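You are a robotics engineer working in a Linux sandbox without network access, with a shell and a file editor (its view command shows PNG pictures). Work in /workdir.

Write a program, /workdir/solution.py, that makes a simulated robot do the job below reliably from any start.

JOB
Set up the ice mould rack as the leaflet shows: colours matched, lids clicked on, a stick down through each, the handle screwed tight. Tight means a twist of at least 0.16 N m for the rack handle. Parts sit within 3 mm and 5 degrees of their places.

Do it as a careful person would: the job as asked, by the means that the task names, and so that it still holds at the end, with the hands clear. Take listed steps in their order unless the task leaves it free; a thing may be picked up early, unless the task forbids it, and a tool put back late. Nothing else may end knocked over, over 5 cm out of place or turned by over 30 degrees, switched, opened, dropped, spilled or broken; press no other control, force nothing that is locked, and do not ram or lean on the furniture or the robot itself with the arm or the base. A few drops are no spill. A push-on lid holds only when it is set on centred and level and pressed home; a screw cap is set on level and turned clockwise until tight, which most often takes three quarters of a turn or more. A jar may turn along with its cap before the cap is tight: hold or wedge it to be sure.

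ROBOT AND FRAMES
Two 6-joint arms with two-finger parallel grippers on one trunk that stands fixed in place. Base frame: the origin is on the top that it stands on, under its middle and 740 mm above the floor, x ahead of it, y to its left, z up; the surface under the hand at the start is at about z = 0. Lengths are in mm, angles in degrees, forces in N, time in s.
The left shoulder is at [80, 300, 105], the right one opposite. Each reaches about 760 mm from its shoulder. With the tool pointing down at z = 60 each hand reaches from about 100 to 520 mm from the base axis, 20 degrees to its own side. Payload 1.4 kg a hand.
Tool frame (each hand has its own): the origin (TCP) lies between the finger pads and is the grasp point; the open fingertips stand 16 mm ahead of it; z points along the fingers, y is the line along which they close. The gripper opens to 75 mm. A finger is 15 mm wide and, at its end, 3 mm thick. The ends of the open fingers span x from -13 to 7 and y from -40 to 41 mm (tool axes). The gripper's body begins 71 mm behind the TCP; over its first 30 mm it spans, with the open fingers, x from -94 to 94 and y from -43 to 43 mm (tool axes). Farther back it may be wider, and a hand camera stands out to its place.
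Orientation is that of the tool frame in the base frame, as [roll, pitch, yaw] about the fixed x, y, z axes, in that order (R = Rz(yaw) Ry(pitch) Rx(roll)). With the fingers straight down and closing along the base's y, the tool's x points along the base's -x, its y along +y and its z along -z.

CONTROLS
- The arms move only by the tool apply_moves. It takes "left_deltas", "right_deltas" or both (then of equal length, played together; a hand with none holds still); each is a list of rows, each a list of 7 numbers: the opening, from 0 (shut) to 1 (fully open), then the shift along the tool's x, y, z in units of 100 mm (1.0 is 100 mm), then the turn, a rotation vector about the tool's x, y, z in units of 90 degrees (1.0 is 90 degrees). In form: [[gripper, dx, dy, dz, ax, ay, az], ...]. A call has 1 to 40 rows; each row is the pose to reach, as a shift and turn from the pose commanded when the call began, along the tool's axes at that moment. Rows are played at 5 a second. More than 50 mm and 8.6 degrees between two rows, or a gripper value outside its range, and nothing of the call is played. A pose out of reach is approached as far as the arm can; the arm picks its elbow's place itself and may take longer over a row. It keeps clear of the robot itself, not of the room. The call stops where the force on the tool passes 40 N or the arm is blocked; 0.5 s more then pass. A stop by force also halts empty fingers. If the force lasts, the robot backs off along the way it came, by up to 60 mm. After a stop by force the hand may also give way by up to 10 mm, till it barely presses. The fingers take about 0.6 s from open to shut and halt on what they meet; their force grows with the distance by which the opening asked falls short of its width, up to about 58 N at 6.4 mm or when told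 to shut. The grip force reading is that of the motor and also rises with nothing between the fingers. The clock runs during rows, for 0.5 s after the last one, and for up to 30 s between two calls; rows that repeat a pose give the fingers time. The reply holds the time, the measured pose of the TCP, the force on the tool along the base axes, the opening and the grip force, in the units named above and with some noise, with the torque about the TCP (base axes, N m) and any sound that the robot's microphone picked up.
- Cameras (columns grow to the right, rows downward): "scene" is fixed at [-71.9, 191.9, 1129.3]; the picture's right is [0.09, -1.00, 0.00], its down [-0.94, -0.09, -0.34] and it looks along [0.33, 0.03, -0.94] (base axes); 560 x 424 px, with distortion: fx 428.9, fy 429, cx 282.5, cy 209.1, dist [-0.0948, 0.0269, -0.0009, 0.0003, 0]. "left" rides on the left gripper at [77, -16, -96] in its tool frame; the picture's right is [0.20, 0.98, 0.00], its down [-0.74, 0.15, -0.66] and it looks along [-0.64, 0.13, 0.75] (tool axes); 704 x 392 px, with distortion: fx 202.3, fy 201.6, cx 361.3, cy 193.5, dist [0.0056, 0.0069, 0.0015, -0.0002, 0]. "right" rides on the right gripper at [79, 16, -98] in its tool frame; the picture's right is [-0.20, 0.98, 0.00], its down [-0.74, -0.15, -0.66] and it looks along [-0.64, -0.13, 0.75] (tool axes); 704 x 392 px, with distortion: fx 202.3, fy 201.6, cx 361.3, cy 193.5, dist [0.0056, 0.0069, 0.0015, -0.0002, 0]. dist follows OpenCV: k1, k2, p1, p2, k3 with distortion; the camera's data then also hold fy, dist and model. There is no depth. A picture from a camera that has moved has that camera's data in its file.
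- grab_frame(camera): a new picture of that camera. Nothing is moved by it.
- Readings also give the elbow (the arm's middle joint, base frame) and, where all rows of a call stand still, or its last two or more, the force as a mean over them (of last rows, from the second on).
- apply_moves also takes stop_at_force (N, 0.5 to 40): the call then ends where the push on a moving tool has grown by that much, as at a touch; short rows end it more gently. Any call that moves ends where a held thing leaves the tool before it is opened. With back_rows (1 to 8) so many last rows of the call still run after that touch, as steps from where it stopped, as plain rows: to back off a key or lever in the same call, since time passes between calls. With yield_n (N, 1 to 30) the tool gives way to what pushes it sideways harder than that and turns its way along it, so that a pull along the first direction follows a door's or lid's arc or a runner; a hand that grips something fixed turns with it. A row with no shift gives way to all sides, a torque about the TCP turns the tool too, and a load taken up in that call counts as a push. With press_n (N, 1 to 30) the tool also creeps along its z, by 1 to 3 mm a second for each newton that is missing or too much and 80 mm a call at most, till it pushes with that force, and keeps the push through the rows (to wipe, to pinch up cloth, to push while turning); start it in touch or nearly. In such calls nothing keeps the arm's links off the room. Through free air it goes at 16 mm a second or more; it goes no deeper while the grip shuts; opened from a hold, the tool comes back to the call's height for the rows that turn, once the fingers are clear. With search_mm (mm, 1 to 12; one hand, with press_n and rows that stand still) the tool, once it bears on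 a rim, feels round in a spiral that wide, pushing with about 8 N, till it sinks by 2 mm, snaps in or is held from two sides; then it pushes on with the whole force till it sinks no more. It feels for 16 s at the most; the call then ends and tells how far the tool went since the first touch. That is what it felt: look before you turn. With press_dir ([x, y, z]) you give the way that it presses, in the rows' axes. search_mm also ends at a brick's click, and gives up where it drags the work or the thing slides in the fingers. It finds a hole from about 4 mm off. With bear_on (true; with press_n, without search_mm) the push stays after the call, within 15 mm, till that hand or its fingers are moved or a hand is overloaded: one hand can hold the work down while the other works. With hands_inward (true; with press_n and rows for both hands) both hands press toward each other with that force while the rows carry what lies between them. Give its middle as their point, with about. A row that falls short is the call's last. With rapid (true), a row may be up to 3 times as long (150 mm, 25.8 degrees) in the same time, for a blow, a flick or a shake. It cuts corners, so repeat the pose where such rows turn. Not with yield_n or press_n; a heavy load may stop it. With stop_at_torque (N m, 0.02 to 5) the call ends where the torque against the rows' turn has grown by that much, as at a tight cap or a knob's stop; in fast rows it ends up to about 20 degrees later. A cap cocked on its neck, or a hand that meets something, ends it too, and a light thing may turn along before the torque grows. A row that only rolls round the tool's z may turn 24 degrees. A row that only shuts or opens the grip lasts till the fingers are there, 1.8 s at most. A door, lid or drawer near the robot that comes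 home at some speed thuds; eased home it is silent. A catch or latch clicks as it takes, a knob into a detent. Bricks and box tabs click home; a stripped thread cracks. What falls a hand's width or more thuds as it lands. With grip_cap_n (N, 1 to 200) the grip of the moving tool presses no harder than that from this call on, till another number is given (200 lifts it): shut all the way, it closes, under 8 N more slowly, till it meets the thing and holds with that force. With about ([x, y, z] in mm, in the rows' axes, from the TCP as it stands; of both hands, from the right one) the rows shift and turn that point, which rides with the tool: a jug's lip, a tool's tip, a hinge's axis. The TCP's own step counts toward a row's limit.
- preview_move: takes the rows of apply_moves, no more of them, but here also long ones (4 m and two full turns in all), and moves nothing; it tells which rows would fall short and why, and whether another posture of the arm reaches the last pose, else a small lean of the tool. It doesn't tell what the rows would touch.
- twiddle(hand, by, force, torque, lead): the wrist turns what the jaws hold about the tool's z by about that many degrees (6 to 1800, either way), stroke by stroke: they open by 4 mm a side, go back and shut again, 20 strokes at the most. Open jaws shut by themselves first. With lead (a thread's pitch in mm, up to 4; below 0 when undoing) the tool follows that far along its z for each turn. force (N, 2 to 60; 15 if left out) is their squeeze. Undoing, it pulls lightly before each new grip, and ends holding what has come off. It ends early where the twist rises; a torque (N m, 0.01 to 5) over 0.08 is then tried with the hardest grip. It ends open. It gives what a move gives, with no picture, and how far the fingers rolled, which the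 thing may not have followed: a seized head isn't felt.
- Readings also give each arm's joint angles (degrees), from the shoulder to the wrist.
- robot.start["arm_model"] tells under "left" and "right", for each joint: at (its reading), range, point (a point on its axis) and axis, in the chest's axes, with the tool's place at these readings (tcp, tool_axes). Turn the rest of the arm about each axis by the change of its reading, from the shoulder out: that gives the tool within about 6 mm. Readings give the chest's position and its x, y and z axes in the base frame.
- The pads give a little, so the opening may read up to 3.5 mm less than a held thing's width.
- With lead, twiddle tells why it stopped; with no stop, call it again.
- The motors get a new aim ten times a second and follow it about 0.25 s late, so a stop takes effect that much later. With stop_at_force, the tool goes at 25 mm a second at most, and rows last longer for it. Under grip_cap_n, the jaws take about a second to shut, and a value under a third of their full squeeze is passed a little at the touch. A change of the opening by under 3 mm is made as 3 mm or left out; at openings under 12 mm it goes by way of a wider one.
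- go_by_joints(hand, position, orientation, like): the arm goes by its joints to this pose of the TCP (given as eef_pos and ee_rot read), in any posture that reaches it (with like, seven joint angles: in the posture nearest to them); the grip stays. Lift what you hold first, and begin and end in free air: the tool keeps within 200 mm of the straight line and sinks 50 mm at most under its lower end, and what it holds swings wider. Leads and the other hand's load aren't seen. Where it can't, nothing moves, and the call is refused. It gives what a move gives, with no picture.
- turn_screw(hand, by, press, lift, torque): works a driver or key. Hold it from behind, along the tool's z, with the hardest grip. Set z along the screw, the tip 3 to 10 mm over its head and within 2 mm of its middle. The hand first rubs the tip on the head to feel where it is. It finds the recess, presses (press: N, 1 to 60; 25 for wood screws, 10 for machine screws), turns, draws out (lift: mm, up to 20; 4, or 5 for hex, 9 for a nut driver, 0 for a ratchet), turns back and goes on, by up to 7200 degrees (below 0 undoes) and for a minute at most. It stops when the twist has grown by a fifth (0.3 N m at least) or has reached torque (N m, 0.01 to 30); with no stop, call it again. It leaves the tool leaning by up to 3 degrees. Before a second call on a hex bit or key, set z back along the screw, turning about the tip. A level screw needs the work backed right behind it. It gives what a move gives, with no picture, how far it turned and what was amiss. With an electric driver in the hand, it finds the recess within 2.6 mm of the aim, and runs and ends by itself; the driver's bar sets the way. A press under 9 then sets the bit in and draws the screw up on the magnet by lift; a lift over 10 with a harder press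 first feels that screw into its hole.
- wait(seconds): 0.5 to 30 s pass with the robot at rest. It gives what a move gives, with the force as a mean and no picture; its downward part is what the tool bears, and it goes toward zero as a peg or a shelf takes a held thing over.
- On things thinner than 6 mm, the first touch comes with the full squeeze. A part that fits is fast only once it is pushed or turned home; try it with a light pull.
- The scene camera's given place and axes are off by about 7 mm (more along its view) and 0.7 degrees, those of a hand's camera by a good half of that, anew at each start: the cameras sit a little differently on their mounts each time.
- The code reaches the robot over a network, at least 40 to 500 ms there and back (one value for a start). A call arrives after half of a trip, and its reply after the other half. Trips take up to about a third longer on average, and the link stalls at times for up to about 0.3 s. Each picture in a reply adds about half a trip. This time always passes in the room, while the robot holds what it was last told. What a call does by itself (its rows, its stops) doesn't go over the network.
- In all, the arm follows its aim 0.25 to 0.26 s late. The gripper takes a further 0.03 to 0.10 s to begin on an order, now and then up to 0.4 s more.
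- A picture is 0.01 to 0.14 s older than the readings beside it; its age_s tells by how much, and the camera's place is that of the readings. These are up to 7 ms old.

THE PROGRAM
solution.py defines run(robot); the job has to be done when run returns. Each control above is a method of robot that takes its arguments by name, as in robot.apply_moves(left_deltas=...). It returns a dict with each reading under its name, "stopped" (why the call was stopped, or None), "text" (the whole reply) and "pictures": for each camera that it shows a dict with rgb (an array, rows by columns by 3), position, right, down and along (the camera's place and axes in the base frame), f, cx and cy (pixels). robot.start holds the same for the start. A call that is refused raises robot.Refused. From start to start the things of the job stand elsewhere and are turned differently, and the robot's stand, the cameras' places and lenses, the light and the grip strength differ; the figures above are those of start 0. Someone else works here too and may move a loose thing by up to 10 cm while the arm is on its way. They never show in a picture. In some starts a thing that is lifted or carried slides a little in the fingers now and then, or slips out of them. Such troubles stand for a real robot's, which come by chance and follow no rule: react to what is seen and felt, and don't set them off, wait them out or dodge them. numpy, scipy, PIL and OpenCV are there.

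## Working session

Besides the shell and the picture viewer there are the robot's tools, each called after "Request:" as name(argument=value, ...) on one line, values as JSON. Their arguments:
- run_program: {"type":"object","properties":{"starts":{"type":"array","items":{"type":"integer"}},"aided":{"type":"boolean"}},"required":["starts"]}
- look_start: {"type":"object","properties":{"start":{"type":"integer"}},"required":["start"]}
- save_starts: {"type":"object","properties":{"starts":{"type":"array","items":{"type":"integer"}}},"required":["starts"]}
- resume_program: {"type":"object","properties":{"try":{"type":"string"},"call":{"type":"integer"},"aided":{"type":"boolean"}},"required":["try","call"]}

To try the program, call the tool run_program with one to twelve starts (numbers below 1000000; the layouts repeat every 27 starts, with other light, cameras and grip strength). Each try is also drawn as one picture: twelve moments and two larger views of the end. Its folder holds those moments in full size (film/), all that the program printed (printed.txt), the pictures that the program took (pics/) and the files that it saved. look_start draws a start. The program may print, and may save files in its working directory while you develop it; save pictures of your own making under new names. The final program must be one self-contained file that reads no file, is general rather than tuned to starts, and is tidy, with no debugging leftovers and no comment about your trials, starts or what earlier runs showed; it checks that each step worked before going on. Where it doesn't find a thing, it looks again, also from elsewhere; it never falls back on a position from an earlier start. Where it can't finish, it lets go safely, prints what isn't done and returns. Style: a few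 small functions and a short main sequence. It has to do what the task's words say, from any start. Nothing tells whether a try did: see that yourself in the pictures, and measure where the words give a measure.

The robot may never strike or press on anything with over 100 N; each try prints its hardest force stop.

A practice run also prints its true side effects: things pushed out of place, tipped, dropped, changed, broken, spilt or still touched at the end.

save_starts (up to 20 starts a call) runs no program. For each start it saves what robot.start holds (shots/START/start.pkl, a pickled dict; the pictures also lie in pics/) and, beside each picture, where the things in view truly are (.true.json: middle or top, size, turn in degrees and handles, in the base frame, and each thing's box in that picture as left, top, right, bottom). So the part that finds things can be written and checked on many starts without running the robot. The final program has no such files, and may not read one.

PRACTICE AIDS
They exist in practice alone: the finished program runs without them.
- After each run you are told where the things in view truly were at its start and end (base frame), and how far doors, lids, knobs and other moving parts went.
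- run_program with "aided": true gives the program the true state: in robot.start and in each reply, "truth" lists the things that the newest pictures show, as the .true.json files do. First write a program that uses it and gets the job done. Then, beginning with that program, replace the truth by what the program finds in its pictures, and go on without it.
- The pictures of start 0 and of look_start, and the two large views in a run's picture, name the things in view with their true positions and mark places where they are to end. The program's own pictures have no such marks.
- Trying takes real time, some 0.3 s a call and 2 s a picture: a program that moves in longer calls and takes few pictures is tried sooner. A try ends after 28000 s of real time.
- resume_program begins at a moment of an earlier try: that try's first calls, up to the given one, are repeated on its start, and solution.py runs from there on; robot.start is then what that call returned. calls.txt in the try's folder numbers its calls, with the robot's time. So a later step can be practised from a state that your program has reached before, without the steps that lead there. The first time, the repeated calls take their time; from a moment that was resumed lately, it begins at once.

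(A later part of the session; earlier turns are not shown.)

```bash
cd /workdir/dev/src; cat f_things.py g_find.py
```

```text
# ---------------------------------------------------------------- the things of the job

BOARD = 8.0  # the thickness of the boards on the table


class Thing:
    """Something whose shape is known. Its own origin is the middle of its foot, and z runs up through it."""

    centre, fewest = 0.0, 20  # the height of its middle; the fewest points of its edges that show it well

    def __init__(self, place, colour=None):
        self.place, self.colour = place, colour
        self.hole = None  # where in the rack it has been put
        self.others = None  # the obstacles that may hide it
        self.score, self.checked = 1.0, False  # how sure it is, and whether it has been seen from near by
        self.failures = []  # the tool poses that have failed with it

    def __str__(self):
        return COLOURS[self.colour] + type(self).__name__.lower()

    @classmethod
    def lying(cls, colour, middle, yaw=0.0, tilt=0.0):
        """One that has its middle here and leans by tilt toward yaw."""
        return cls(pose(spin(Z, yaw) @ spin(Y, tilt), middle) @ shift(0, 0, -cls.centre), colour)

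    @property
    def middle(self):
        return apply(self.place, self.centre * Z)

    @property
    def tilt(self):
        return tilt_of(self.place)

    def solids(self):
        return [(self.place, solid) for solid in self.bulk]

    def hidden(self, view, points):
        return np.zeros(len(points), bool) if self.others is None else self.others.hide(points, view.eye)

    def marks(self, view, place, reach):
        """Marks on its edges if it had this pose, and how many points of these are in view."""
        marks, step = (np.concatenate(column) for column in zip(*self.edges(view, place, reach)))
        step[self.hidden(view, apply(place, marks[:, :3]))] = np.nan
        return marks[step > 9], np.isfinite(step).sum()

    def refit(self, views, spread=None, reaches=(8, 5, 3, 2), pivot=None):
        """Moves its edges onto those in the pictures. The spread is for a shift and a turn in the pivot's axes."""
        pivot = shift(self.middle) if pivot is None else pivot
        x, relative = np.zeros(6), inv(pivot) @ self.place
        for reach in reaches:
            marks = [(view, found) for view in views if len(found := self.marks(view, self.place, reach)[0]) >= 4]
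            if marks:
                x = solve(lambda x: np.concatenate([misses(view, found, nudged(pivot, x) @ relative) for view, found in marks]),
                          self.freedom() if spread is None else spread, reach / 2, x, 2)
                self.place = nudged(pivot, x) @ relative

    def agreement(self, view):
        """The share of its visible edges that the picture has, when it may be shifted a little."""
        marks, count = self.marks(view, self.place, 3)
        off = misses(view, marks, self.place) - grid(*[np.arange(-2, 2.1, 0.5)] * 2).reshape(-1, 2) @ marks[:, 5:].T
        return ramp(abs(off) - 0.3 * view.scale(self.middle), 1.3, 0.5).sum(1).max() / max(count, self.fewest)

    def likeness(self, views):
        """How well the pictures that show its place agree that it is there, from 0 to 1; None if none does."""
        scores = [ramp(colouring, 0, 0.7) * self.agreement(view) for view in views if (colouring := self.colouring(view)) is not None]
        return np.mean(sorted(scores)[len(scores) // 3:]) if scores else None

    def silhouette(self, view, place, count):
        """The outlines of its convex pieces, without what lies within another piece."""
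        pieces = [outline(view, place, corners, count // (3 if n else 1)) for n, corners in enumerate(self.pieces)]
        points, uv, normal = (np.vstack(column) for column in zip(*pieces))
        keep = np.ones(len(uv), bool)
        for _, rim, out in pieces:
            if len(rim) and len(pieces) > 1:
                keep &= (uv @ out.T - (rim * out).sum(1)).max(1) > -0.5
        return points[keep], uv[keep], normal[keep]

    def tinted(self, view):
        return lambda rgb: np.dstack([rgb, 120 * view.tint(rgb, self.colour)])


class Plastic(Thing):
    """A mould or a lid."""

    def holes(self):
        return np.flatnonzero(Rack.hole_colours == self.colour)

    def edges(self, view, place, reach):
        """Steps along its rim, and along its silhouette except where the rim or the rack's colour would mislead."""
        radius, height, sign = self.rim
        eye = unit(apply(inv(place), view.eye) - height * Z)
        all_round = sign < 0 and reach <= 3 and eye[2] > 0.25
        points, uv, normal = self.silhouette(view, place, 64)
        marks, step = edge_marks(view, points, uv, normal, reach, self.tinted(view) if reach > 2 else None)
        if self.hole is not None:
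            step[view.tint(view.colours(uv + normal * (reach + 1)), self.colour) > 0.4] = np.nan
        yield marks, np.where(all_round & (points[:, 2] > height - 8), np.nan, step)
        points, uv, normal = outline(view, place, circle(radius, height, 64), 48)
        keep = all_round | (eye[2] > 0.25) & (points @ unit(eye * (1, 1, 0)) > 0.3 * radius)
        marks, step = edge_marks(view, points[keep], uv[keep], normal[keep], reach, brightness, sign)
        yield marks, 1.7 * step

    def colouring(self, view):
        """How much more its inside has its colour than its surroundings do; None if too little of it is in view."""
        points, uv, normal = outline(view, self.place, self.pieces[0][::2], 24)
        seen = ~self.hidden(view, apply(self.place, points))
        if seen.sum() < 8:
            return None
        inward = (uv[seen].mean(0) - uv[seen]) * np.array([0.2, 0.55])[:, None, None]
        *inside, around = view.tint(view.colours(uv[seen] + np.r_[inward, [normal[seen] * (1.5 + 2 * view.scale(self.middle))]]), self.colour)
        if np.isfinite(inside).sum() < 16:
            return None
        return np.nanmean(inside) - (self.hole is None) * np.nansum(around) / max(np.isfinite(around).sum(), 1)


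class Mould(Plastic):
    centre, focus, height, rim = 37.0, 37.0, 70.0, (22.8, 70, -1)
    seat, release, rises, squeeze = 6.0, 8.0, (25, 54), 10
    pieces = [np.r_[circle(17.5, -1, 64), circle(24, 70, 64)]]
    bulk = [(0, 0, 17.5, 24.5, 0, 70)]
    balls = beads((0, 0, 14, 22), (0, 0, 58, 28), count=2)
    grasps = ([Grasp(pinch(62, 6, lean), ANY_WAY, 48, 66, abs(lean) / 15) for lean in range(-60, 61, 12)]
              + [Grasp(pinch(50, 10, side * lean), ANY_WAY, 45, 66, lean / 15) for lean in (72, 85, 100, 115, 130) for side in (-1, 1)])

    def rests(self, spot, azimuth):
        """How it can be left on a spot of the table: standing, or lying with its mouth sideways or toward the arm."""
        return [shift(spot)] + [self.lying(None, spot + 21 * Z, azimuth + yaw, 84.5).place for yaw in (95, 180, -95)]

    def freedom(self):
        return [20, 20, 4, 0.3, 0.3, 0.01] if self.tilt < 10 else [20, 20, 4, 6, 6, 12]


class Lid(Plastic):
    """A cap, and on it a boss with a funnel to the slot, which lies along x."""

    centre, focus, height, rim, oriented = 10.0, 10.0, 25.0, (27.3, 11, 1), False
    seat, release, rises, squeeze = 68.5, 68.5, (25, 26), 20
    pieces = [drum(27.3, 0, 11), box((-10, -5.8, 11), (10, 5.8, height))]
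    bulk = [(0, 0, 27.3, 27.3, 0, 11), (10, 5.8, 0, 0, 11, height)]
    balls = np.c_[circle(22, 6, 12), np.full(12, 8)]
    grasps = [Grasp(pinch(11 + abs(lean) / 10, 16, lean, turn), EITHER_WAY, width, width + 20, abs(lean) / 10 + turn / 60)
              for lean in range(-40, 31, 10) for turn, width in ((0, 11.5), (90, 20))]

    def rests(self, spot, azimuth):
        return [level_pose(*spot[:2], yaw, spot[2]) for yaw in (0, 45, 90, 135)]

    def freedom(self):
        return [20, 20, 4, 4, 4, 4 if self.oriented else 0.01]

    def edges(self, view, place, reach):
        yield from super().edges(view, place, reach)
        if self.oriented and reach <= 3:
            for corners in (self.pieces[1], self.pieces[1][1::2]):
                yield edge_marks(view, *outline(view, place, corners, 20), 2)

    def orient(self, view):
        """Turns it so that the boss's top is brighter than the funnel and the surroundings."""
        def frame(half_length, half_width, z):
            return np.r_[grid(np.linspace(-half_length, half_length, 7), (-half_width, half_width), [z]).reshape(-1, 3),
                         grid((-half_length, half_length), (-half_width / 3, half_width / 3), [z]).reshape(-1, 3)]
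        zones = np.r_[frame(5, 0.7, self.height - 2), frame(8.7, 4.6, self.height), frame(11.7, 7.4, self.height)]
        weights = np.repeat([-1, 1.6, -0.6], len(zones) // 3)
        places = self.place @ pose(spin(Z, np.arange(0, 180, 4))[:, None], grid(*[np.linspace(-2, 2, 7)] * 2, [0]).reshape(-1, 3))
        scores = np.nan_to_num(np.log(brightness(view.at(apply(places, zones))) + 10) @ weights)
        self.place, self.oriented = places[scores.max(1).argmax(), 24], True
        self.refit([view], None, (2, 2))


class Stick(Thing):
    """Its width lies along x."""

    centre, focus, height, fewest = 57.0, 82.0, 114.0, 6
    seat, release, rises, squeeze = 9.0, 66.0, (34, 37), 20
    spine = np.outer(np.arange(5, 111, 3), Z)
    bulk = [(5, 1, 0, 0, 0, height)]
    balls = beads((0, 0, 4, 6), (0, 0, 110, 6), count=10)
    grasps = [Grasp(pinch(height, 8, lean), EITHER_WAY, 2, 24, abs(lean) / 20 + abs(height - 58) / 20)
              for lean in range(-60, 61, 10) for height in (48, 58, 72, 90)]

    def holes(self):
        return range(6)

    def rests(self, spot, azimuth):
        return []

    def freedom(self):
        return [10, 10, 1.5, 0.5, 0.5, 0.01]

    def edges(self, view, place, reach):
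        """The strip along its middle line, and steps at its two ends."""
        points, uv, normal = line(view, place, self.spine, Z)
        half = sum(abs(((view.project(apply(place, points + side)) - uv) * normal).sum(1, keepdims=True)) for side in (5 * X, Y))
        yield edge_marks(view, points, uv, normal, reach, half=np.maximum(half, 1.2))
        points, uv, normal = line(view, place, np.repeat([0 * Z, self.height * Z], 3, 0), Z)
        yield edge_marks(view, points, uv, normal[:, ::-1] * (1, -1), reach)

    def colouring(self, view):
        points = apply(self.place, self.spine)
        pale = view.tint(view.at(points[~self.hidden(view, points)]), PALE)
        return np.nanmean(pale) if np.isfinite(pale).sum() >= 4 else None


class Handle(Thing):
    """A steel socket, a rod and a black knob, which counts as its middle."""

    centre, focus, height = 105.0, 80.0, 116.0
    seat, release, rises, squeeze = 50.0, 56.0, (30, 20), 40
    pieces = [drum(15.7, 94, 116), drum(6.2, 0, 19), drum(3.8, 19, 94)]
    bulk = [(0, 0, 7, 5, 0, 94), (0, 0, 16, 16, 94, 116)]
    balls = np.r_[beads((0, 0, 6, 9), (0, 0, 88, 7), count=7), [(0, 0, centre, 19)]]
    grasps = ([Grasp(pinch(105, 8, side * lean), ANY_WAY, 31, 50, lean / 15 + side / 2) for lean in (30, 40, 50, 60, 70, 80, 90, 105, 120) for side in (-1, 1)]
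              + [Grasp(pinch(65, 13, lean), ANY_WAY, 8, 24, 9) for lean in (-105, -90, -75, 75, 90, 105)])

    def holes(self):
        return [6]

    def rests(self, spot, azimuth):
        return [self.lying(None, spot + 15 * Z + spin(Z, yaw) @ (45 * X), yaw, 85).place for yaw in azimuth + np.array([130, 180, 230])]

    def freedom(self):
        return [20, 20, 4, 3, 3, 12]

    def edges(self, view, place, reach):
        yield edge_marks(view, *self.silhouette(view, place, 60), reach, self.tinted(view))

    @staticmethod
    def rod_scores(view, places):
        """For each of these poses, how much of the rod is grey with wood to both sides of it; NaN if it is out of view."""
        axis = apply(places, np.outer(np.arange(36, 88, 5), Z))
        aside = 11 * unit(np.cross(axis - view.eye, places[..., None, :3, 2]))
        scores = greyness(view.at(axis)) * np.sqrt(view.woodiness(view.at(axis - aside)) * view.woodiness(view.at(axis + aside)))
        seen = np.isfinite(scores).sum(-1)
        return np.where(seen > 5, np.nansum(scores, -1) / np.maximum(seen, 1), np.nan)

    def colouring(self, view):
        score = (self.rod_scores(view, self.place) if self.middle[2] < 45 else 1) * greyness(view.at(self.middle + circle(7, n=6))).mean()
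        return score if np.isfinite(score) else None


class Holder(Thing):
    """The block in which the sticks stand in a row along x, on a board."""

    slots = np.arange(-2.5, 3) * 36
    bulk = [(112, 14, 0, 0, -BOARD, 30)]


class Rack(Thing):
    """Its y runs from the green holes to the purple ones."""

    centre, fewest, stud_top = 48.0, 60, 62.0
    holes = np.array([[x, y, 48.0] for y in (76, 0, -76) for x in (46, -46)])
    hole_colours = np.repeat([PURPLE, ORANGE, GREEN], 2)
    bulk = [(83, 118, 0, 0, 0, centre), (0, 0, 8, 5, centre, stud_top)]

    def seat_for(self, part, hole, z):
        """The pose of a part in this hole, or on the stud, with its foot so high."""
        return self.place @ level_pose(*np.r_[self.holes, [Z]][hole, :2], 90, z)

    def freedom(self):
        return [8, 8, 1.5, 0.01, 0.01, 2]

    def edges(self, view, place, reach):
        """Steps in colourfulness at both edges of the rings round its holes."""
        for hole, colour in zip(self.holes, self.hole_colours):
            for radius, side in ((30.7, 1), (23.2, -1)):
                points, uv, normal = outline(view, place, hole + circle(radius, n=96))
                marks, step = edge_marks(view, points, uv, normal * side, reach, chroma, 1)
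                yield marks, step * (hue(view.colours(marks[:, 3:5] - 1.5 * marks[:, 5:]), colour) > 0.5)

    def colouring(self, view):
        return 1.0


# ---------------------------------------------------------------- finding things

def search_rack(view, tops):
    """The likeliest rack pose in a picture and its score; tops is the height of what each hole holds, or 0."""
    cell = 4
    radius = np.hypot(*np.mgrid[-11:12, -11:12]) * cell
    table = grid(range(20, 620, cell), range(-420, 580, cell), [0])[:, :, 0]
    above = {z: view.at(table + (z or Rack.centre) * Z) for z in {0, *tops}}
    bare = np.array([(0, 38, 0), (0, -38, 0), (0, 105, 0), (0, -105, 0), (74, 38, 0), (74, -38, 0), (-74, 38, 0), (-74, -38, 0)])

    def match(z, colour):
        inside, around = (radius <= 27, radius > 33) if z else ((radius >= 22) & (radius <= 32), radius > 38)
        found = np.float32(np.nan_to_num(view.tint(above[z], colour) if z else hue(above[z], colour)))
        return cv2.GaussianBlur(cv2.filter2D(found, -1, inside / inside.sum() - around / around.sum()), (0, 0), 1)

    maps = [match(z, colour) for z, colour in zip(tops, Rack.hole_colours)]
    maps += [cv2.GaussianBlur(np.nan_to_num(2 * greyness(above[0]) - 1), (0, 0), 1.5)] * len(bare)
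    best = (-9, None)
    for yaw in range(-45, 46, 3):
        steps = np.round(apply(level_pose(0, 0, yaw), np.r_[Rack.holes, bare])[:, :2] / cell).astype(int)
        each = np.array([np.roll(found, -step, (0, 1)) for found, step in zip(maps, steps)])
        score = each[:6].mean(0) + np.maximum(each[0:6:2], each[1:6:2]).min(0) + 0.4 * each[6:].mean(0)
        at = np.unravel_index(score.argmax(), score.shape)
        best = max(best, (score[at], level_pose(*table[at][:2], yaw)), key=lambda found: found[0])
    return best


def sight_rack(view, place, slop):
    """The empty rack's pose as one picture shows it when the camera's aim may be off by slop degrees, or None."""
    probes = np.array([Rack.holes[:, None] + circle(radius, n=20) for radius in (27, 34, 18)]).reshape(-1, 3)
    for step, count in ((1.2, int(slop / 1.2)), (0.4, 2)):
        turns = [rot([a * step, b * step, 0]) for a in range(-count, count + 1) for b in range(-count, count + 1)]
        places = view.camera @ pose(turns) @ inv(view.camera) @ place
        seen = view.at(apply(places, probes)).reshape(len(places), 3, 3, -1, 3)
        place = places[(sum(np.nansum(hue(seen[:, :, colour], colour), -1) for colour in range(3)) @ [1, -0.5, -0.5]).argmax()]
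    rack = Rack(place)
    rack.refit([view], [20, 20, 20, 5, 5, 5], (6, 5, 4, 3, 2, 2))
    marks = rack.marks(view, rack.place, 2)[0]
    marks = marks[abs(misses(view, marks, rack.place)) < 0.8]
    return rack.place if len(marks) > 130 and len(np.unique(np.round(marks[:, 1] / 76))) == 3 else None


def search_holder(views, slots):
    """The likeliest pose of the holder that has sticks at these slots: pale strips that stand out from what is behind them."""
    cell = 3
    table = grid(range(150, 560, cell), range(-500, 500, cell), [0])[:, :, 0]
    votes, seen = np.zeros((2, *table.shape[:2]))
    for view in views:
        near = np.linalg.norm(table - view.eye, axis=-1) < 520
        aside = 9 * unit(np.cross(table[near] - view.eye, Z))
        for z in (75, 95, 112):
            middle, *flanks = (view.at(table[near] + z * Z + side * aside) for side in (0, -1, 1))
            contrast = np.min([np.linalg.norm(middle - flank, axis=-1) for flank in flanks], 0)
            votes[near] += np.nan_to_num(view.tint(middle, PALE) * ramp(contrast, 10, 40))
            seen[near] += np.isfinite(contrast)
    votes = cv2.GaussianBlur(votes / (seen + 6), (0, 0), 0.7)
    best = (-1, None)
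    for yaw in range(50, 131):
        steps = np.round(np.outer(slots, spin(Z, yaw)[:2, 0]) / cell).astype(int)
        score = sum(np.roll(votes, -step, (0, 1)) for step in steps) * (1 - abs(yaw - 90) / 1000)
        at = np.unravel_index(score.argmax(), score.shape)
        best = max(best, (score[at], level_pose(*table[at][:2], yaw, BOARD)), key=lambda found: found[0])
    return best[1]


def blobs(view, colour):
    """Patches as big as a part of this colour (for steel, as the handle's knob): middle, spot on the table, and share of wood round each."""
    rgb = view.colours()
    mask = np.uint8(view.tint(rgb, colour) > 0.5)
    if colour == STEEL:
        mask = cv2.morphologyEx(mask * (brightness(rgb) < 0.6 * np.nanmedian(brightness(rgb))), cv2.MORPH_CLOSE, np.ones((5, 5)))
        mask = cv2.morphologyEx(mask, cv2.MORPH_OPEN, np.ones((5, 5)))
    _, _, stats, centres = cv2.connectedComponentsWithStats(mask, connectivity=4)
    low, high = (250, 4000) if colour == STEEL else (400, 12000)
    for centre, (_, _, width, height, area) in zip(centres[1:], stats[1:]):
        spot = view.on_level(centre, 25) if area > 50 else 9999 * X
        if -120 < spot[0] < 660 and abs(spot[1]) < 820 and low < area / view.scale(spot) ** 2 < high:
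            around = view.woodiness(view.colours(centre + circle(0.6, n=24)[:, :2] * (width + 8, height + 8)))
            yield centre, spot, np.nansum(around) / max(np.isfinite(around).sum(), 8)


def guesses(view, colour, centre, floor):
    """The parts and poses that might explain a blob, on a floor of this height."""
    if colour == STEEL:
        knob = view.on_level(centre, floor + 15)
        handles = [Handle.lying(STEEL, knob, yaw, 88) for yaw in range(0, 360, 3)]
        return [handles[np.nan_to_num(Handle.rod_scores(view, np.array([handle.place for handle in handles]))).argmax()]]
    poses = [(Lid, 12, 0, 0), (Mould, 37, 0, 0)] + [(Mould, 21, yaw, 85) for yaw in range(0, 360, 30)]
    poses += [(Mould, 32, yaw, 55) for yaw in range(0, 360, 60)]
    return [kind.lying(colour, view.on_level(centre, floor + z), yaw, tilt) for kind, z, yaw, tilt in poses]


def nearest_views(views, point, count):
    showing = [view for view in views if np.isfinite(view.at(point + circle(22, n=6))[:, 0]).sum() >= 4]
    return sorted(showing, key=lambda view: np.linalg.norm(view.eye - point))[:count]


def explain(views, view, parts, others):
    """Those of the guesses that look best in one picture, fitted to the nearest ones, each with its score."""
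    ranked = sorted(((part.colouring(view) or 0, n) for n, part in enumerate(parts)), reverse=True)
    for part in [parts[n] for rank, (colouring, n) in enumerate(ranked) if colouring > 0.3 and (rank < 2 or parts[n].tilt < 1)]:
        near, part.others = nearest_views(views, part.middle, 4), others
        if np.median([part.colouring(other) or 0 for other in near + [view]]) > 0.15:
            part.refit(near)
            yield part.likeness(near) or 0, part


def find_parts(views, colours, others, wanted):
    """The moulds, lids and handles of these colours that the pictures show on the table at wanted spots, the surest first."""
    found = []
    for colour in colours:
        seen = [(view, centre, spot) for view in views for centre, spot, wood in blobs(view, colour) if wood > 0.25 and wanted(spot)]
        for view, centre, spot in sorted(seen, key=lambda blob: np.linalg.norm(blob[0].eye - blob[2])):
            sure = [part.middle for score, part in found if part.colour == colour and score > 0.7]
            if not any(np.linalg.norm(view.project(point) - centre) < 22 * view.scale(spot) for point in sure):
                found += explain(views, view, guesses(view, colour, centre, BOARD / 2), others)
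    kept = []
    for score, part in sorted(found, key=lambda one: -one[0]):
        if score > 0.3 and 2 < part.middle[2] < 55 and all(np.linalg.norm((part.middle - other.middle)[:2]) > 38 for other in kept):
            part.score = score
            kept.append(part)
    return kept
```

```bash
cd /workdir/dev/src; cat h_table.py k_scene.py l_survey.py m_ways.py
```

```text
class Table:
    """A map of the table: where its wood is bare, where boards lie, and how high the rest is."""

    CELL, CORNER, SIZE, LEVELS = 10, np.array([-150, -850, 4]), (90, 175), 8

    def __init__(self, views):
        self.points = self.CORNER + self.CELL * grid(*map(range, (*self.SIZE, self.LEVELS)))
        wood, seen = np.zeros((2, *self.points.shape[:-1]))
        pale = np.zeros(self.SIZE)
        for view in views:
            near = np.linalg.norm(self.points[:, :, 0] - view.eye, axis=-1) < 600
            rgb = view.at(self.points[near])
            woody = view.woodiness(rgb)
            wood[near] += woody > 0.5
            seen[near] += np.isfinite(woody)
            pale[near] += view.tint(rgb[:, 0], PALE) > 0.5
        self.seen = seen[..., 0] > 0
        self.taken = np.cumprod((wood < 2) & (wood < 0.3 * seen), -1) > 0
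        self.bare = self.seen & ~self.taken[..., 0]
        self.board = ndimage.median_filter(pale > 0.5 * wood[..., 0], 3)
        self.field = None

    def share_bare(self, points):
        cells = (points - self.CORNER)[..., :2] / self.CELL
        return ndimage.map_coordinates(np.float32(self.bare), np.moveaxis(cells, -1, 0), order=1).mean(-1)

    def leaflet(self, views, rack):
        """The leaflet as a solid. It is white at its sides, and leans back from a straight foot that faces the rack from behind it."""
        front, behind = (grid(depths, range(-165, 166, 15), [0]).reshape(-1, 3) for depths in ((-25, -8), (8, 25, 45)))
        feet = pose(spin(Z, np.arange(-20, 21, 2))[:, None], rack[:3, 3] + grid(range(110, 380, 5), range(-160, 161, 20), [0]).reshape(-1, 3))
        score = self.share_bare(apply(feet, front)) - self.share_bare(apply(feet, behind))
        sheet = feet[np.unravel_index(score.argmax(), score.shape)] @ pose(spin(Y, 13))
        across = np.arange(-350, 351, 5)
        grey = np.concatenate([greyness(view.at(apply(sheet, grid([0], across, (20, 45, 70))[0]))) for view in views], 1)
        grey = np.nansum(grey, 1) / (np.isfinite(grey).sum(1) + 1)
        middle = max(range(-110, 111, 5), key=lambda middle: grey @ np.interp(abs(across - middle), [170, 190, 205, 215, 240], [0.2, 1, 1, -1, 0]))
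        return sheet @ shift(8, middle, 0), (8, 213, 0, 0, 0, 330)

    def forget(self, known):
        """Leaves out of the clutter what stands at or near these obstacles."""
        self.taken[known.distance(self.points[:, :, 1], 40) < 32] = False
        clutter = self.taken & self.taken[..., 1:2]
        self.field = (ndimage.distance_transform_edt(~np.pad(clutter, ((0, 0), (0, 0), (0, 9)))) - 0.5) * self.CELL

    def distance(self, points):
        """How far each point is from the clutter."""
        cells = np.clip(np.round((points - self.CORNER) / self.CELL), 0, np.array(self.field.shape) - 1).astype(int)
        return self.field[cells[..., 0], cells[..., 1], cells[..., 2]]

    def spots(self, known, radius):
        """Flat bare spots this wide that are clear of the known obstacles, the roomiest first and well apart."""
        room = np.maximum(*(ndimage.distance_transform_edt(self.bare & (self.board == board)) for board in (True, False))) * self.CELL
        room = np.minimum(room, known.distance(self.points[:, :, 1], 90) - 15)
        chosen = []
        for cell in sorted(map(tuple, np.argwhere(room > radius)), key=lambda cell: -room[cell]):
            spot = np.r_[self.points[cell][0, :2], BOARD * self.board[cell]]
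            if all(np.linalg.norm(spot - other) > 55 for other in chosen):
                chosen.append(spot)
        return chosen


# ---------------------------------------------------------------- the scene

JOB = {Mould: 6, Lid: 6, Stick: 6, Handle: 1}
SURE = 0.55
UNSEEN = [(shift(0, 0, 0), (900, 1200, 0, 0, 0, 126)), (shift(600, 0, 0), (110, 1200, 0, 0, 0, 400))]


class Scene:
    """What is known of the arms and of the things on the table."""

    def __init__(self, robot):
        self.arms = [Arm(robot, "left"), Arm(robot, "right")]
        self.workers = []  # the arms whose errors are known
        self.fixed, self.things = MAST + UNSEEN, []
        self.table = self.rack = self.holder = None

    def other(self, arm):
        return self.arms[arm is self.arms[0]]

    def nearest_arm(self, point):
        return min(self.workers, key=lambda arm: np.linalg.norm(point - arm.base))

    def loose(self, kinds=tuple(JOB)):
        return [thing for thing in self.things if isinstance(thing, kinds) and thing.hole is None]

    def seated(self, kind=Thing):
        return {thing.hole: thing for thing in self.things if isinstance(thing, kind) and thing.hole is not None}

    def due(self):
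        """The kind of part that the leaflet asks for next, or None."""
        return next((kind for kind, count in JOB.items() if len(self.seated(kind)) < count), None)

    def free_holes(self, part):
        return [hole for hole in part.holes() if hole not in self.seated(type(part))]

    def solids(self, *without):
        return self.fixed + [solid for thing in self.things if thing not in without for solid in thing.solids()]

    def obstacles(self, arm, *without):
        """What this arm has to keep clear of while the other one rests."""
        return Obstacles(self.solids(arm.held, *without) + self.other(arm).solids(), self.table)

    def park(self, arm):
        if abs(arm.q - arm.rest).max() > 3:
            arm.travel(arm.tool_at(arm.rest), self.obstacles(arm))

    def go(self, arm, T):
        self.park(self.other(arm))
        arm.travel(T, self.obstacles(arm))

    def look_at(self, arm, point, R, distance=85):
        self.go(arm, viewpoint(arm, point, R, self.obstacles(arm), distance))
        return arm.look()

    def views_from(self, arm, tools):
        """Pictures from those of these tool poses that can be reached."""
        views = []
        for T in tools:
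            with suppress(Trouble):
                self.go(arm, T)
                views.append(arm.look())
        return views

    def look_round(self, arm, point):
        """Pictures of a point's surroundings from high above, with the hand turned three ways."""
        if not arm.held:
            arm.fingers(0, 10)
        views = []
        for roll in (-80, 0, 80):
            with suppress(Trouble):
                views.append(self.look_at(arm, np.r_[point[:2], 40], leaning(heading(point - arm.base), 12, roll), 150))
        return views

    def examine(self, thing, views, *options):
        """Fits a thing to these pictures, and tells how well it matches them."""
        thing.others = Obstacles(self.solids(thing))
        before = thing.place
        thing.refit(views, *options)
        if thing is self.rack:
            thing.place, after = before, thing.place
            self.move_rack(after)
        return thing.likeness(views) or 0

    def move_rack(self, place):
        for part in self.things:
            if part.hole is not None:
                part.place = place @ inv(self.rack.place) @ part.place
        self.rack.place = place

    def update_parts(self, views, colours, near=None):
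        """Replaces the loose parts of these colours by those that the pictures show, everywhere or near one point."""
        def within(point):
            return near is None or np.linalg.norm((point - near)[:2]) < 150
        self.things = [thing for thing in self.things if not (thing.colour in colours and thing.hole is None and within(thing.middle))]
        known = Obstacles(self.solids())
        racked = Obstacles(self.rack.solids())
        self.things += find_parts(views, colours, known, lambda spot: within(spot) and racked.distance(spot, 9) > 0)
        self.table.forget(Obstacles(MAST + [solid for thing in self.things if thing.score > SURE for solid in thing.solids()]))

    def update_sticks(self, views):
        """Finds the holder, and the sticks that are left in it."""
        left = self.loose(Stick)
        slots = [apply(inv(self.holder.place), stick.middle)[0] for stick in left] if self.holder else Holder.slots
        self.things = [thing for thing in self.things if thing not in (self.holder, *left)]
        self.holder = Holder(search_holder(views, slots), PALE)
        self.things += [self.holder] + [Stick(self.holder.place @ shift(slot * X), PALE) for slot in slots]


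# ---------------------------------------------------------------- the first look round

def sweep(scene, arm, offset=0.0):
    """Pictures of all the table that this arm reaches."""
    arm.fingers(0, 10)
    azimuths = offset + (np.linspace(-75, 100, 6) if arm.hand == "left" else np.linspace(-40, 60, 4))
    return scene.views_from(arm, [arm.over(a, 230, 172, 5) for a in azimuths] + [arm.over(a, 300, 176, 9, 100) for a in azimuths[::-1]])


def poses_facing(arm, point, obstacles, count, seed):
    """Tool poses, as unlike as can be, from which the hand's camera sees a point well."""
    dice, n = np.random.default_rng(seed), 4000
    R = leaning(heading(point - arm.base) + dice.uniform(-25, 25, n), dice.uniform(0, 40, n), dice.uniform(-105, 105, n), dice.uniform(-25, 25, n))
    distance = dice.uniform(190, 460, n)
    seen_at = arm.mount()[:3, 3] + distance[:, None] * unit(np.c_[dice.uniform(-0.4, -0.15, n), dice.uniform(-0.3, 0.3, n), np.ones(n)])
    tools = pose(R, point - (R @ seen_at[..., None])[..., 0])
    q = arm.joints_for(tools)
    good = np.flatnonzero(slack(q) > 4)[:700]
    good = good[arm.room(q[good], obstacles, arm.width) > 15]
    good = good[distance[good] < distance[good].min(initial=999) + 90]
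    spread, chosen = q[good] / (15, 25, 25, 15, 15, 40), [0]
    for _ in range(min(count, len(good))):
        chosen.append(np.linalg.norm(spread[:, None] - spread[chosen], axis=-1).min(1).argmax())
    return [tools[n] for n in sorted(good[chosen[1:]], key=lambda n: q[n, 5])]


def fit_arm(arm, sightings, rack, rack_spread):
    """The arm's errors and the rack's pose for which all sightings show one level rack, and each one's miss in mm."""
    corners = box((-70, -100, Rack.centre), (70, 100, Rack.centre))[::2]
    seen = [apply(inv(view.camera) @ place, corners) for view, place in sightings]
    q = np.array([view.q for view, _ in sightings])

    def residuals(x):
        cameras = arm.tool_at(q, x[:-3]) @ arm.mount(x[:-3])
        return (apply(inv(cameras) @ rack @ level_pose(*x[-3:]), corners) - seen).ravel()
    spread, x = np.r_[arm.SPREAD, rack_spread], np.r_[arm.errors, 0, 0, 0]
    for scale in (20, 4, 1):
        x = solve(residuals, spread, scale, x)
    return x[:-3], rack @ level_pose(*x[-3:]), np.linalg.norm(residuals(x).reshape(len(q), -1, 3), axis=-1).mean(1)


def adjust(arm, views, rack, known):
    """Sets the arm's errors from pictures of the empty rack, which is about here, and may be at a known pose. Gives its pose, or None."""
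    for slop in (9, 2):
        sightings = [(view, place) for view in views if (place := sight_rack(view, rack, slop)) is not None]
        if len(sightings) < 5:
            return None
        errors, rack, off = fit_arm(arm, sightings, rack, [40, 40, 8])
        if np.sort(off)[-2] > 4:
            return None
        if known is not None and abs(gap(rack, known) / (14, 14, 1, 1, 1, 3)).max() < 1:
            errors, rack, _ = fit_arm(arm, sightings, known, [0.01] * 3)
        arm.errors = errors
        for view in views:
            view.place()
    return rack if sightings[-1][0] in views[-2:] else None


def calibrate(scene, arm, views, known):
    """Finds the arm's errors from pictures of the empty rack, which are added to the views. Gives the rack's pose, or None."""
    for attempt in range(4):
        rack = max((search_rack(view, [0] * 6) for view in views[-8 if attempt else 0:]), key=lambda found: found[0])[1]
        rack = known if known is not None and not attempt else rack
        fresh = scene.views_from(arm, poses_facing(arm, apply(rack, Rack.centre * Z), scene.obstacles(arm), 8, attempt))
        views += fresh
        if (rack := adjust(arm, fresh, rack, known)) is not None:
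            return rack
    return None


def survey(scene):
    """Calibrates the arms on the rack, and finds the things and the free room on the table."""
    for arm in scene.arms:
        arm.straight(shift(arm.tool[:3, 3] + (-10, 0, 45)) @ pose(leaning(arm.q[0], 12)))
    views, rack = [], None
    for arm in scene.arms:
        own = sweep(scene, arm)
        if (found := calibrate(scene, arm, own, rack)) is not None:
            views, rack = views + own, found
            scene.workers.append(arm)
    if rack is None:
        raise Trouble("the rack was not found")
    for view in views:
        view.place()
    scene.rack, scene.table = Rack(rack), Table(views)
    scene.fixed, scene.things = MAST + [scene.table.leaflet(views, rack)], [scene.rack]
    scene.update_sticks(views)
    scene.update_parts(views, (PURPLE, ORANGE, GREEN, STEEL))


# ---------------------------------------------------------------- what to take next, and where to put it

STOP = 5.0  # the cost of setting a part down on its way


def pull(scene, part):
    """The shift that draws a lying handle out from under the rack's top plate; none for other parts."""
    if not isinstance(part, Handle) or part.tilt < 45:
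        return np.zeros(3)
    shifts = np.outer(range(0, 120, 5), unit(part.place[:3, 2] * (1, 1, 0)))
    room = Obstacles(scene.rack.solids()).clearance(moved_balls(pose(p=shifts + 20 * Z) @ part.place, part.balls))
    return shifts[np.argmax(room > 4)] * (room[0] < -6)


def reach(scene, arm, part, place, rise, grasps=None):
    """For each grasp of a part at this place, its cost and its best tool pose."""
    moves = np.outer((0, 0.5, 1), rise * Z)
    if place is part.place and (out := pull(scene, part)).any():
        moves = np.r_[moves, moves + out]
    return accesses(arm, grasps or part.grasps, place, moves, scene.obstacles(arm, part), part.failures)


def grasp_costs(scene, part, places, rise):
    """The costs of each grasp by each arm for a part at each of these places."""
    return np.array([[reach(scene, arm, part, place, rise)[0] for arm in scene.workers] for place in places])


def homes(scene, part, holes):
    return [scene.rack.seat_for(part, hole, part.release) for hole in holes]


def stops(scene, part):
    """Places on the table where a part can be set down for another grip, and the cost of getting it home from each."""
    spots = scene.table.spots(Obstacles(scene.solids(part) + [solid for arm in scene.arms for solid in arm.solids()[3:5]]), 42)
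    spots = [spot for spot in spots if 190 < np.linalg.norm((spot - scene.nearest_arm(spot).base)[:2]) < 480][:14]
    places = [place for spot in spots for place in part.rests(spot, heading(spot - scene.nearest_arm(spot).base))]
    if not places:
        return [], np.zeros((0, len(scene.workers), len(part.grasps))), np.zeros(0)
    costs = grasp_costs(scene, part, places, part.rises[0])
    home = onward = grasp_costs(scene, part, homes(scene, part, scene.free_holes(part)), part.rises[1]).min(0)
    for _ in range(2):
        rest = STOP + (costs + onward).min((1, 2))
        onward = np.minimum(home, (costs + rest[:, None, None]).min(0))
    return places, costs, rest


def choose(scene, parts):
    """The part to take next, with the arm, the grasp and the hole for it. Holes that will be hard to get at later come first."""
    holes, kind = sorted({hole for part in parts for hole in scene.free_holes(part)}), type(parts[0])
    seats = [kind(scene.rack.seat_for(parts[0], hole, kind.seat)) for hole in holes]
    later = copy(scene)
    later.things = [thing for thing in scene.things if thing not in parts] + seats
    take, take_later = (np.array([grasp_costs(one, part, [part.place], kind.rises[0])[0] for part in parts]) for one in (scene, later))
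    home, home_later = (np.array([grasp_costs(one, seat, homes(scene, seat, [hole]), kind.rises[1])[0] for seat, hole in zip(seats, holes)])
                        for one in (scene, later))
    loss = np.minimum(home_later, home + 6).clip(0, 99) - home.clip(0, 99)
    unfit = np.array([[0 if hole in part.holes() else np.inf for hole in holes] for part in parts])[..., None, None]
    ways = []
    for n, m in zip(*linear_sum_assignment(np.minimum((take_later[:, None] + home + loss / 2 + unfit).min((2, 3)), 30))):
        total = take[n] + home[m] + unfit[n, m]
        arm, grasp = np.unravel_index(total.argmin(), total.shape)
        if np.isfinite(total.min()) and kind is scene.due():
            wait = take[n, arm, grasp] - take_later[n, arm, grasp] - loss[m, arm, grasp] - 0.2 * home[m, arm, grasp]
            ways.append((wait + 0.3 * take[n, arm, grasp] - 2 * parts[n].checked, n, arm, grasp, holes[m]))
    for n in np.argsort(take.min((1, 2))):
        if not ways:
            _, costs, rest = stops(scene, parts[n])
            total = take[n] + (costs + rest[:, None, None]).min(0, initial=np.inf)
            ways += [(0, n, *np.unravel_index(total.argmin(), total.shape), None)] * int(np.isfinite(total.min()))
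    if not ways:
        return None
    _, n, arm, grasp, hole = min(ways)
    return parts[n], scene.workers[arm], parts[n].grasps[grasp], hole


def destination(scene, arm, wanted):
    """Where the held part is to go: a hole, the wanted one if it can, or None; its pose there; and the tool's."""
    part = arm.held
    holes = scene.free_holes(part) if type(part) is scene.due() else []
    grasp = [Grasp(inv(arm.grip), part.grasps[0].turns, arm.width, arm.width + 16)]
    ways = [(*reach(scene, arm, part, place, part.rises[1], grasp), 3 * (hole != wanted), hole) for hole, place in zip(holes, homes(scene, part, holes))]
    if not any(np.isfinite(way[0]) for way in ways):
        places, _, rest = stops(scene, part)
        ways += [(*reach(scene, arm, part, place, part.rises[0], grasp), min(more, 99), None) for place, more in zip(places, rest)]
    cost, tools, _, hole = min(ways, key=lambda way: way[0] + way[2], default=[np.inf] * 4)
    if not np.isfinite(cost):
        raise Trouble(f"the {part} cannot be put anywhere with this grip")
    return hole, tools[0]
```

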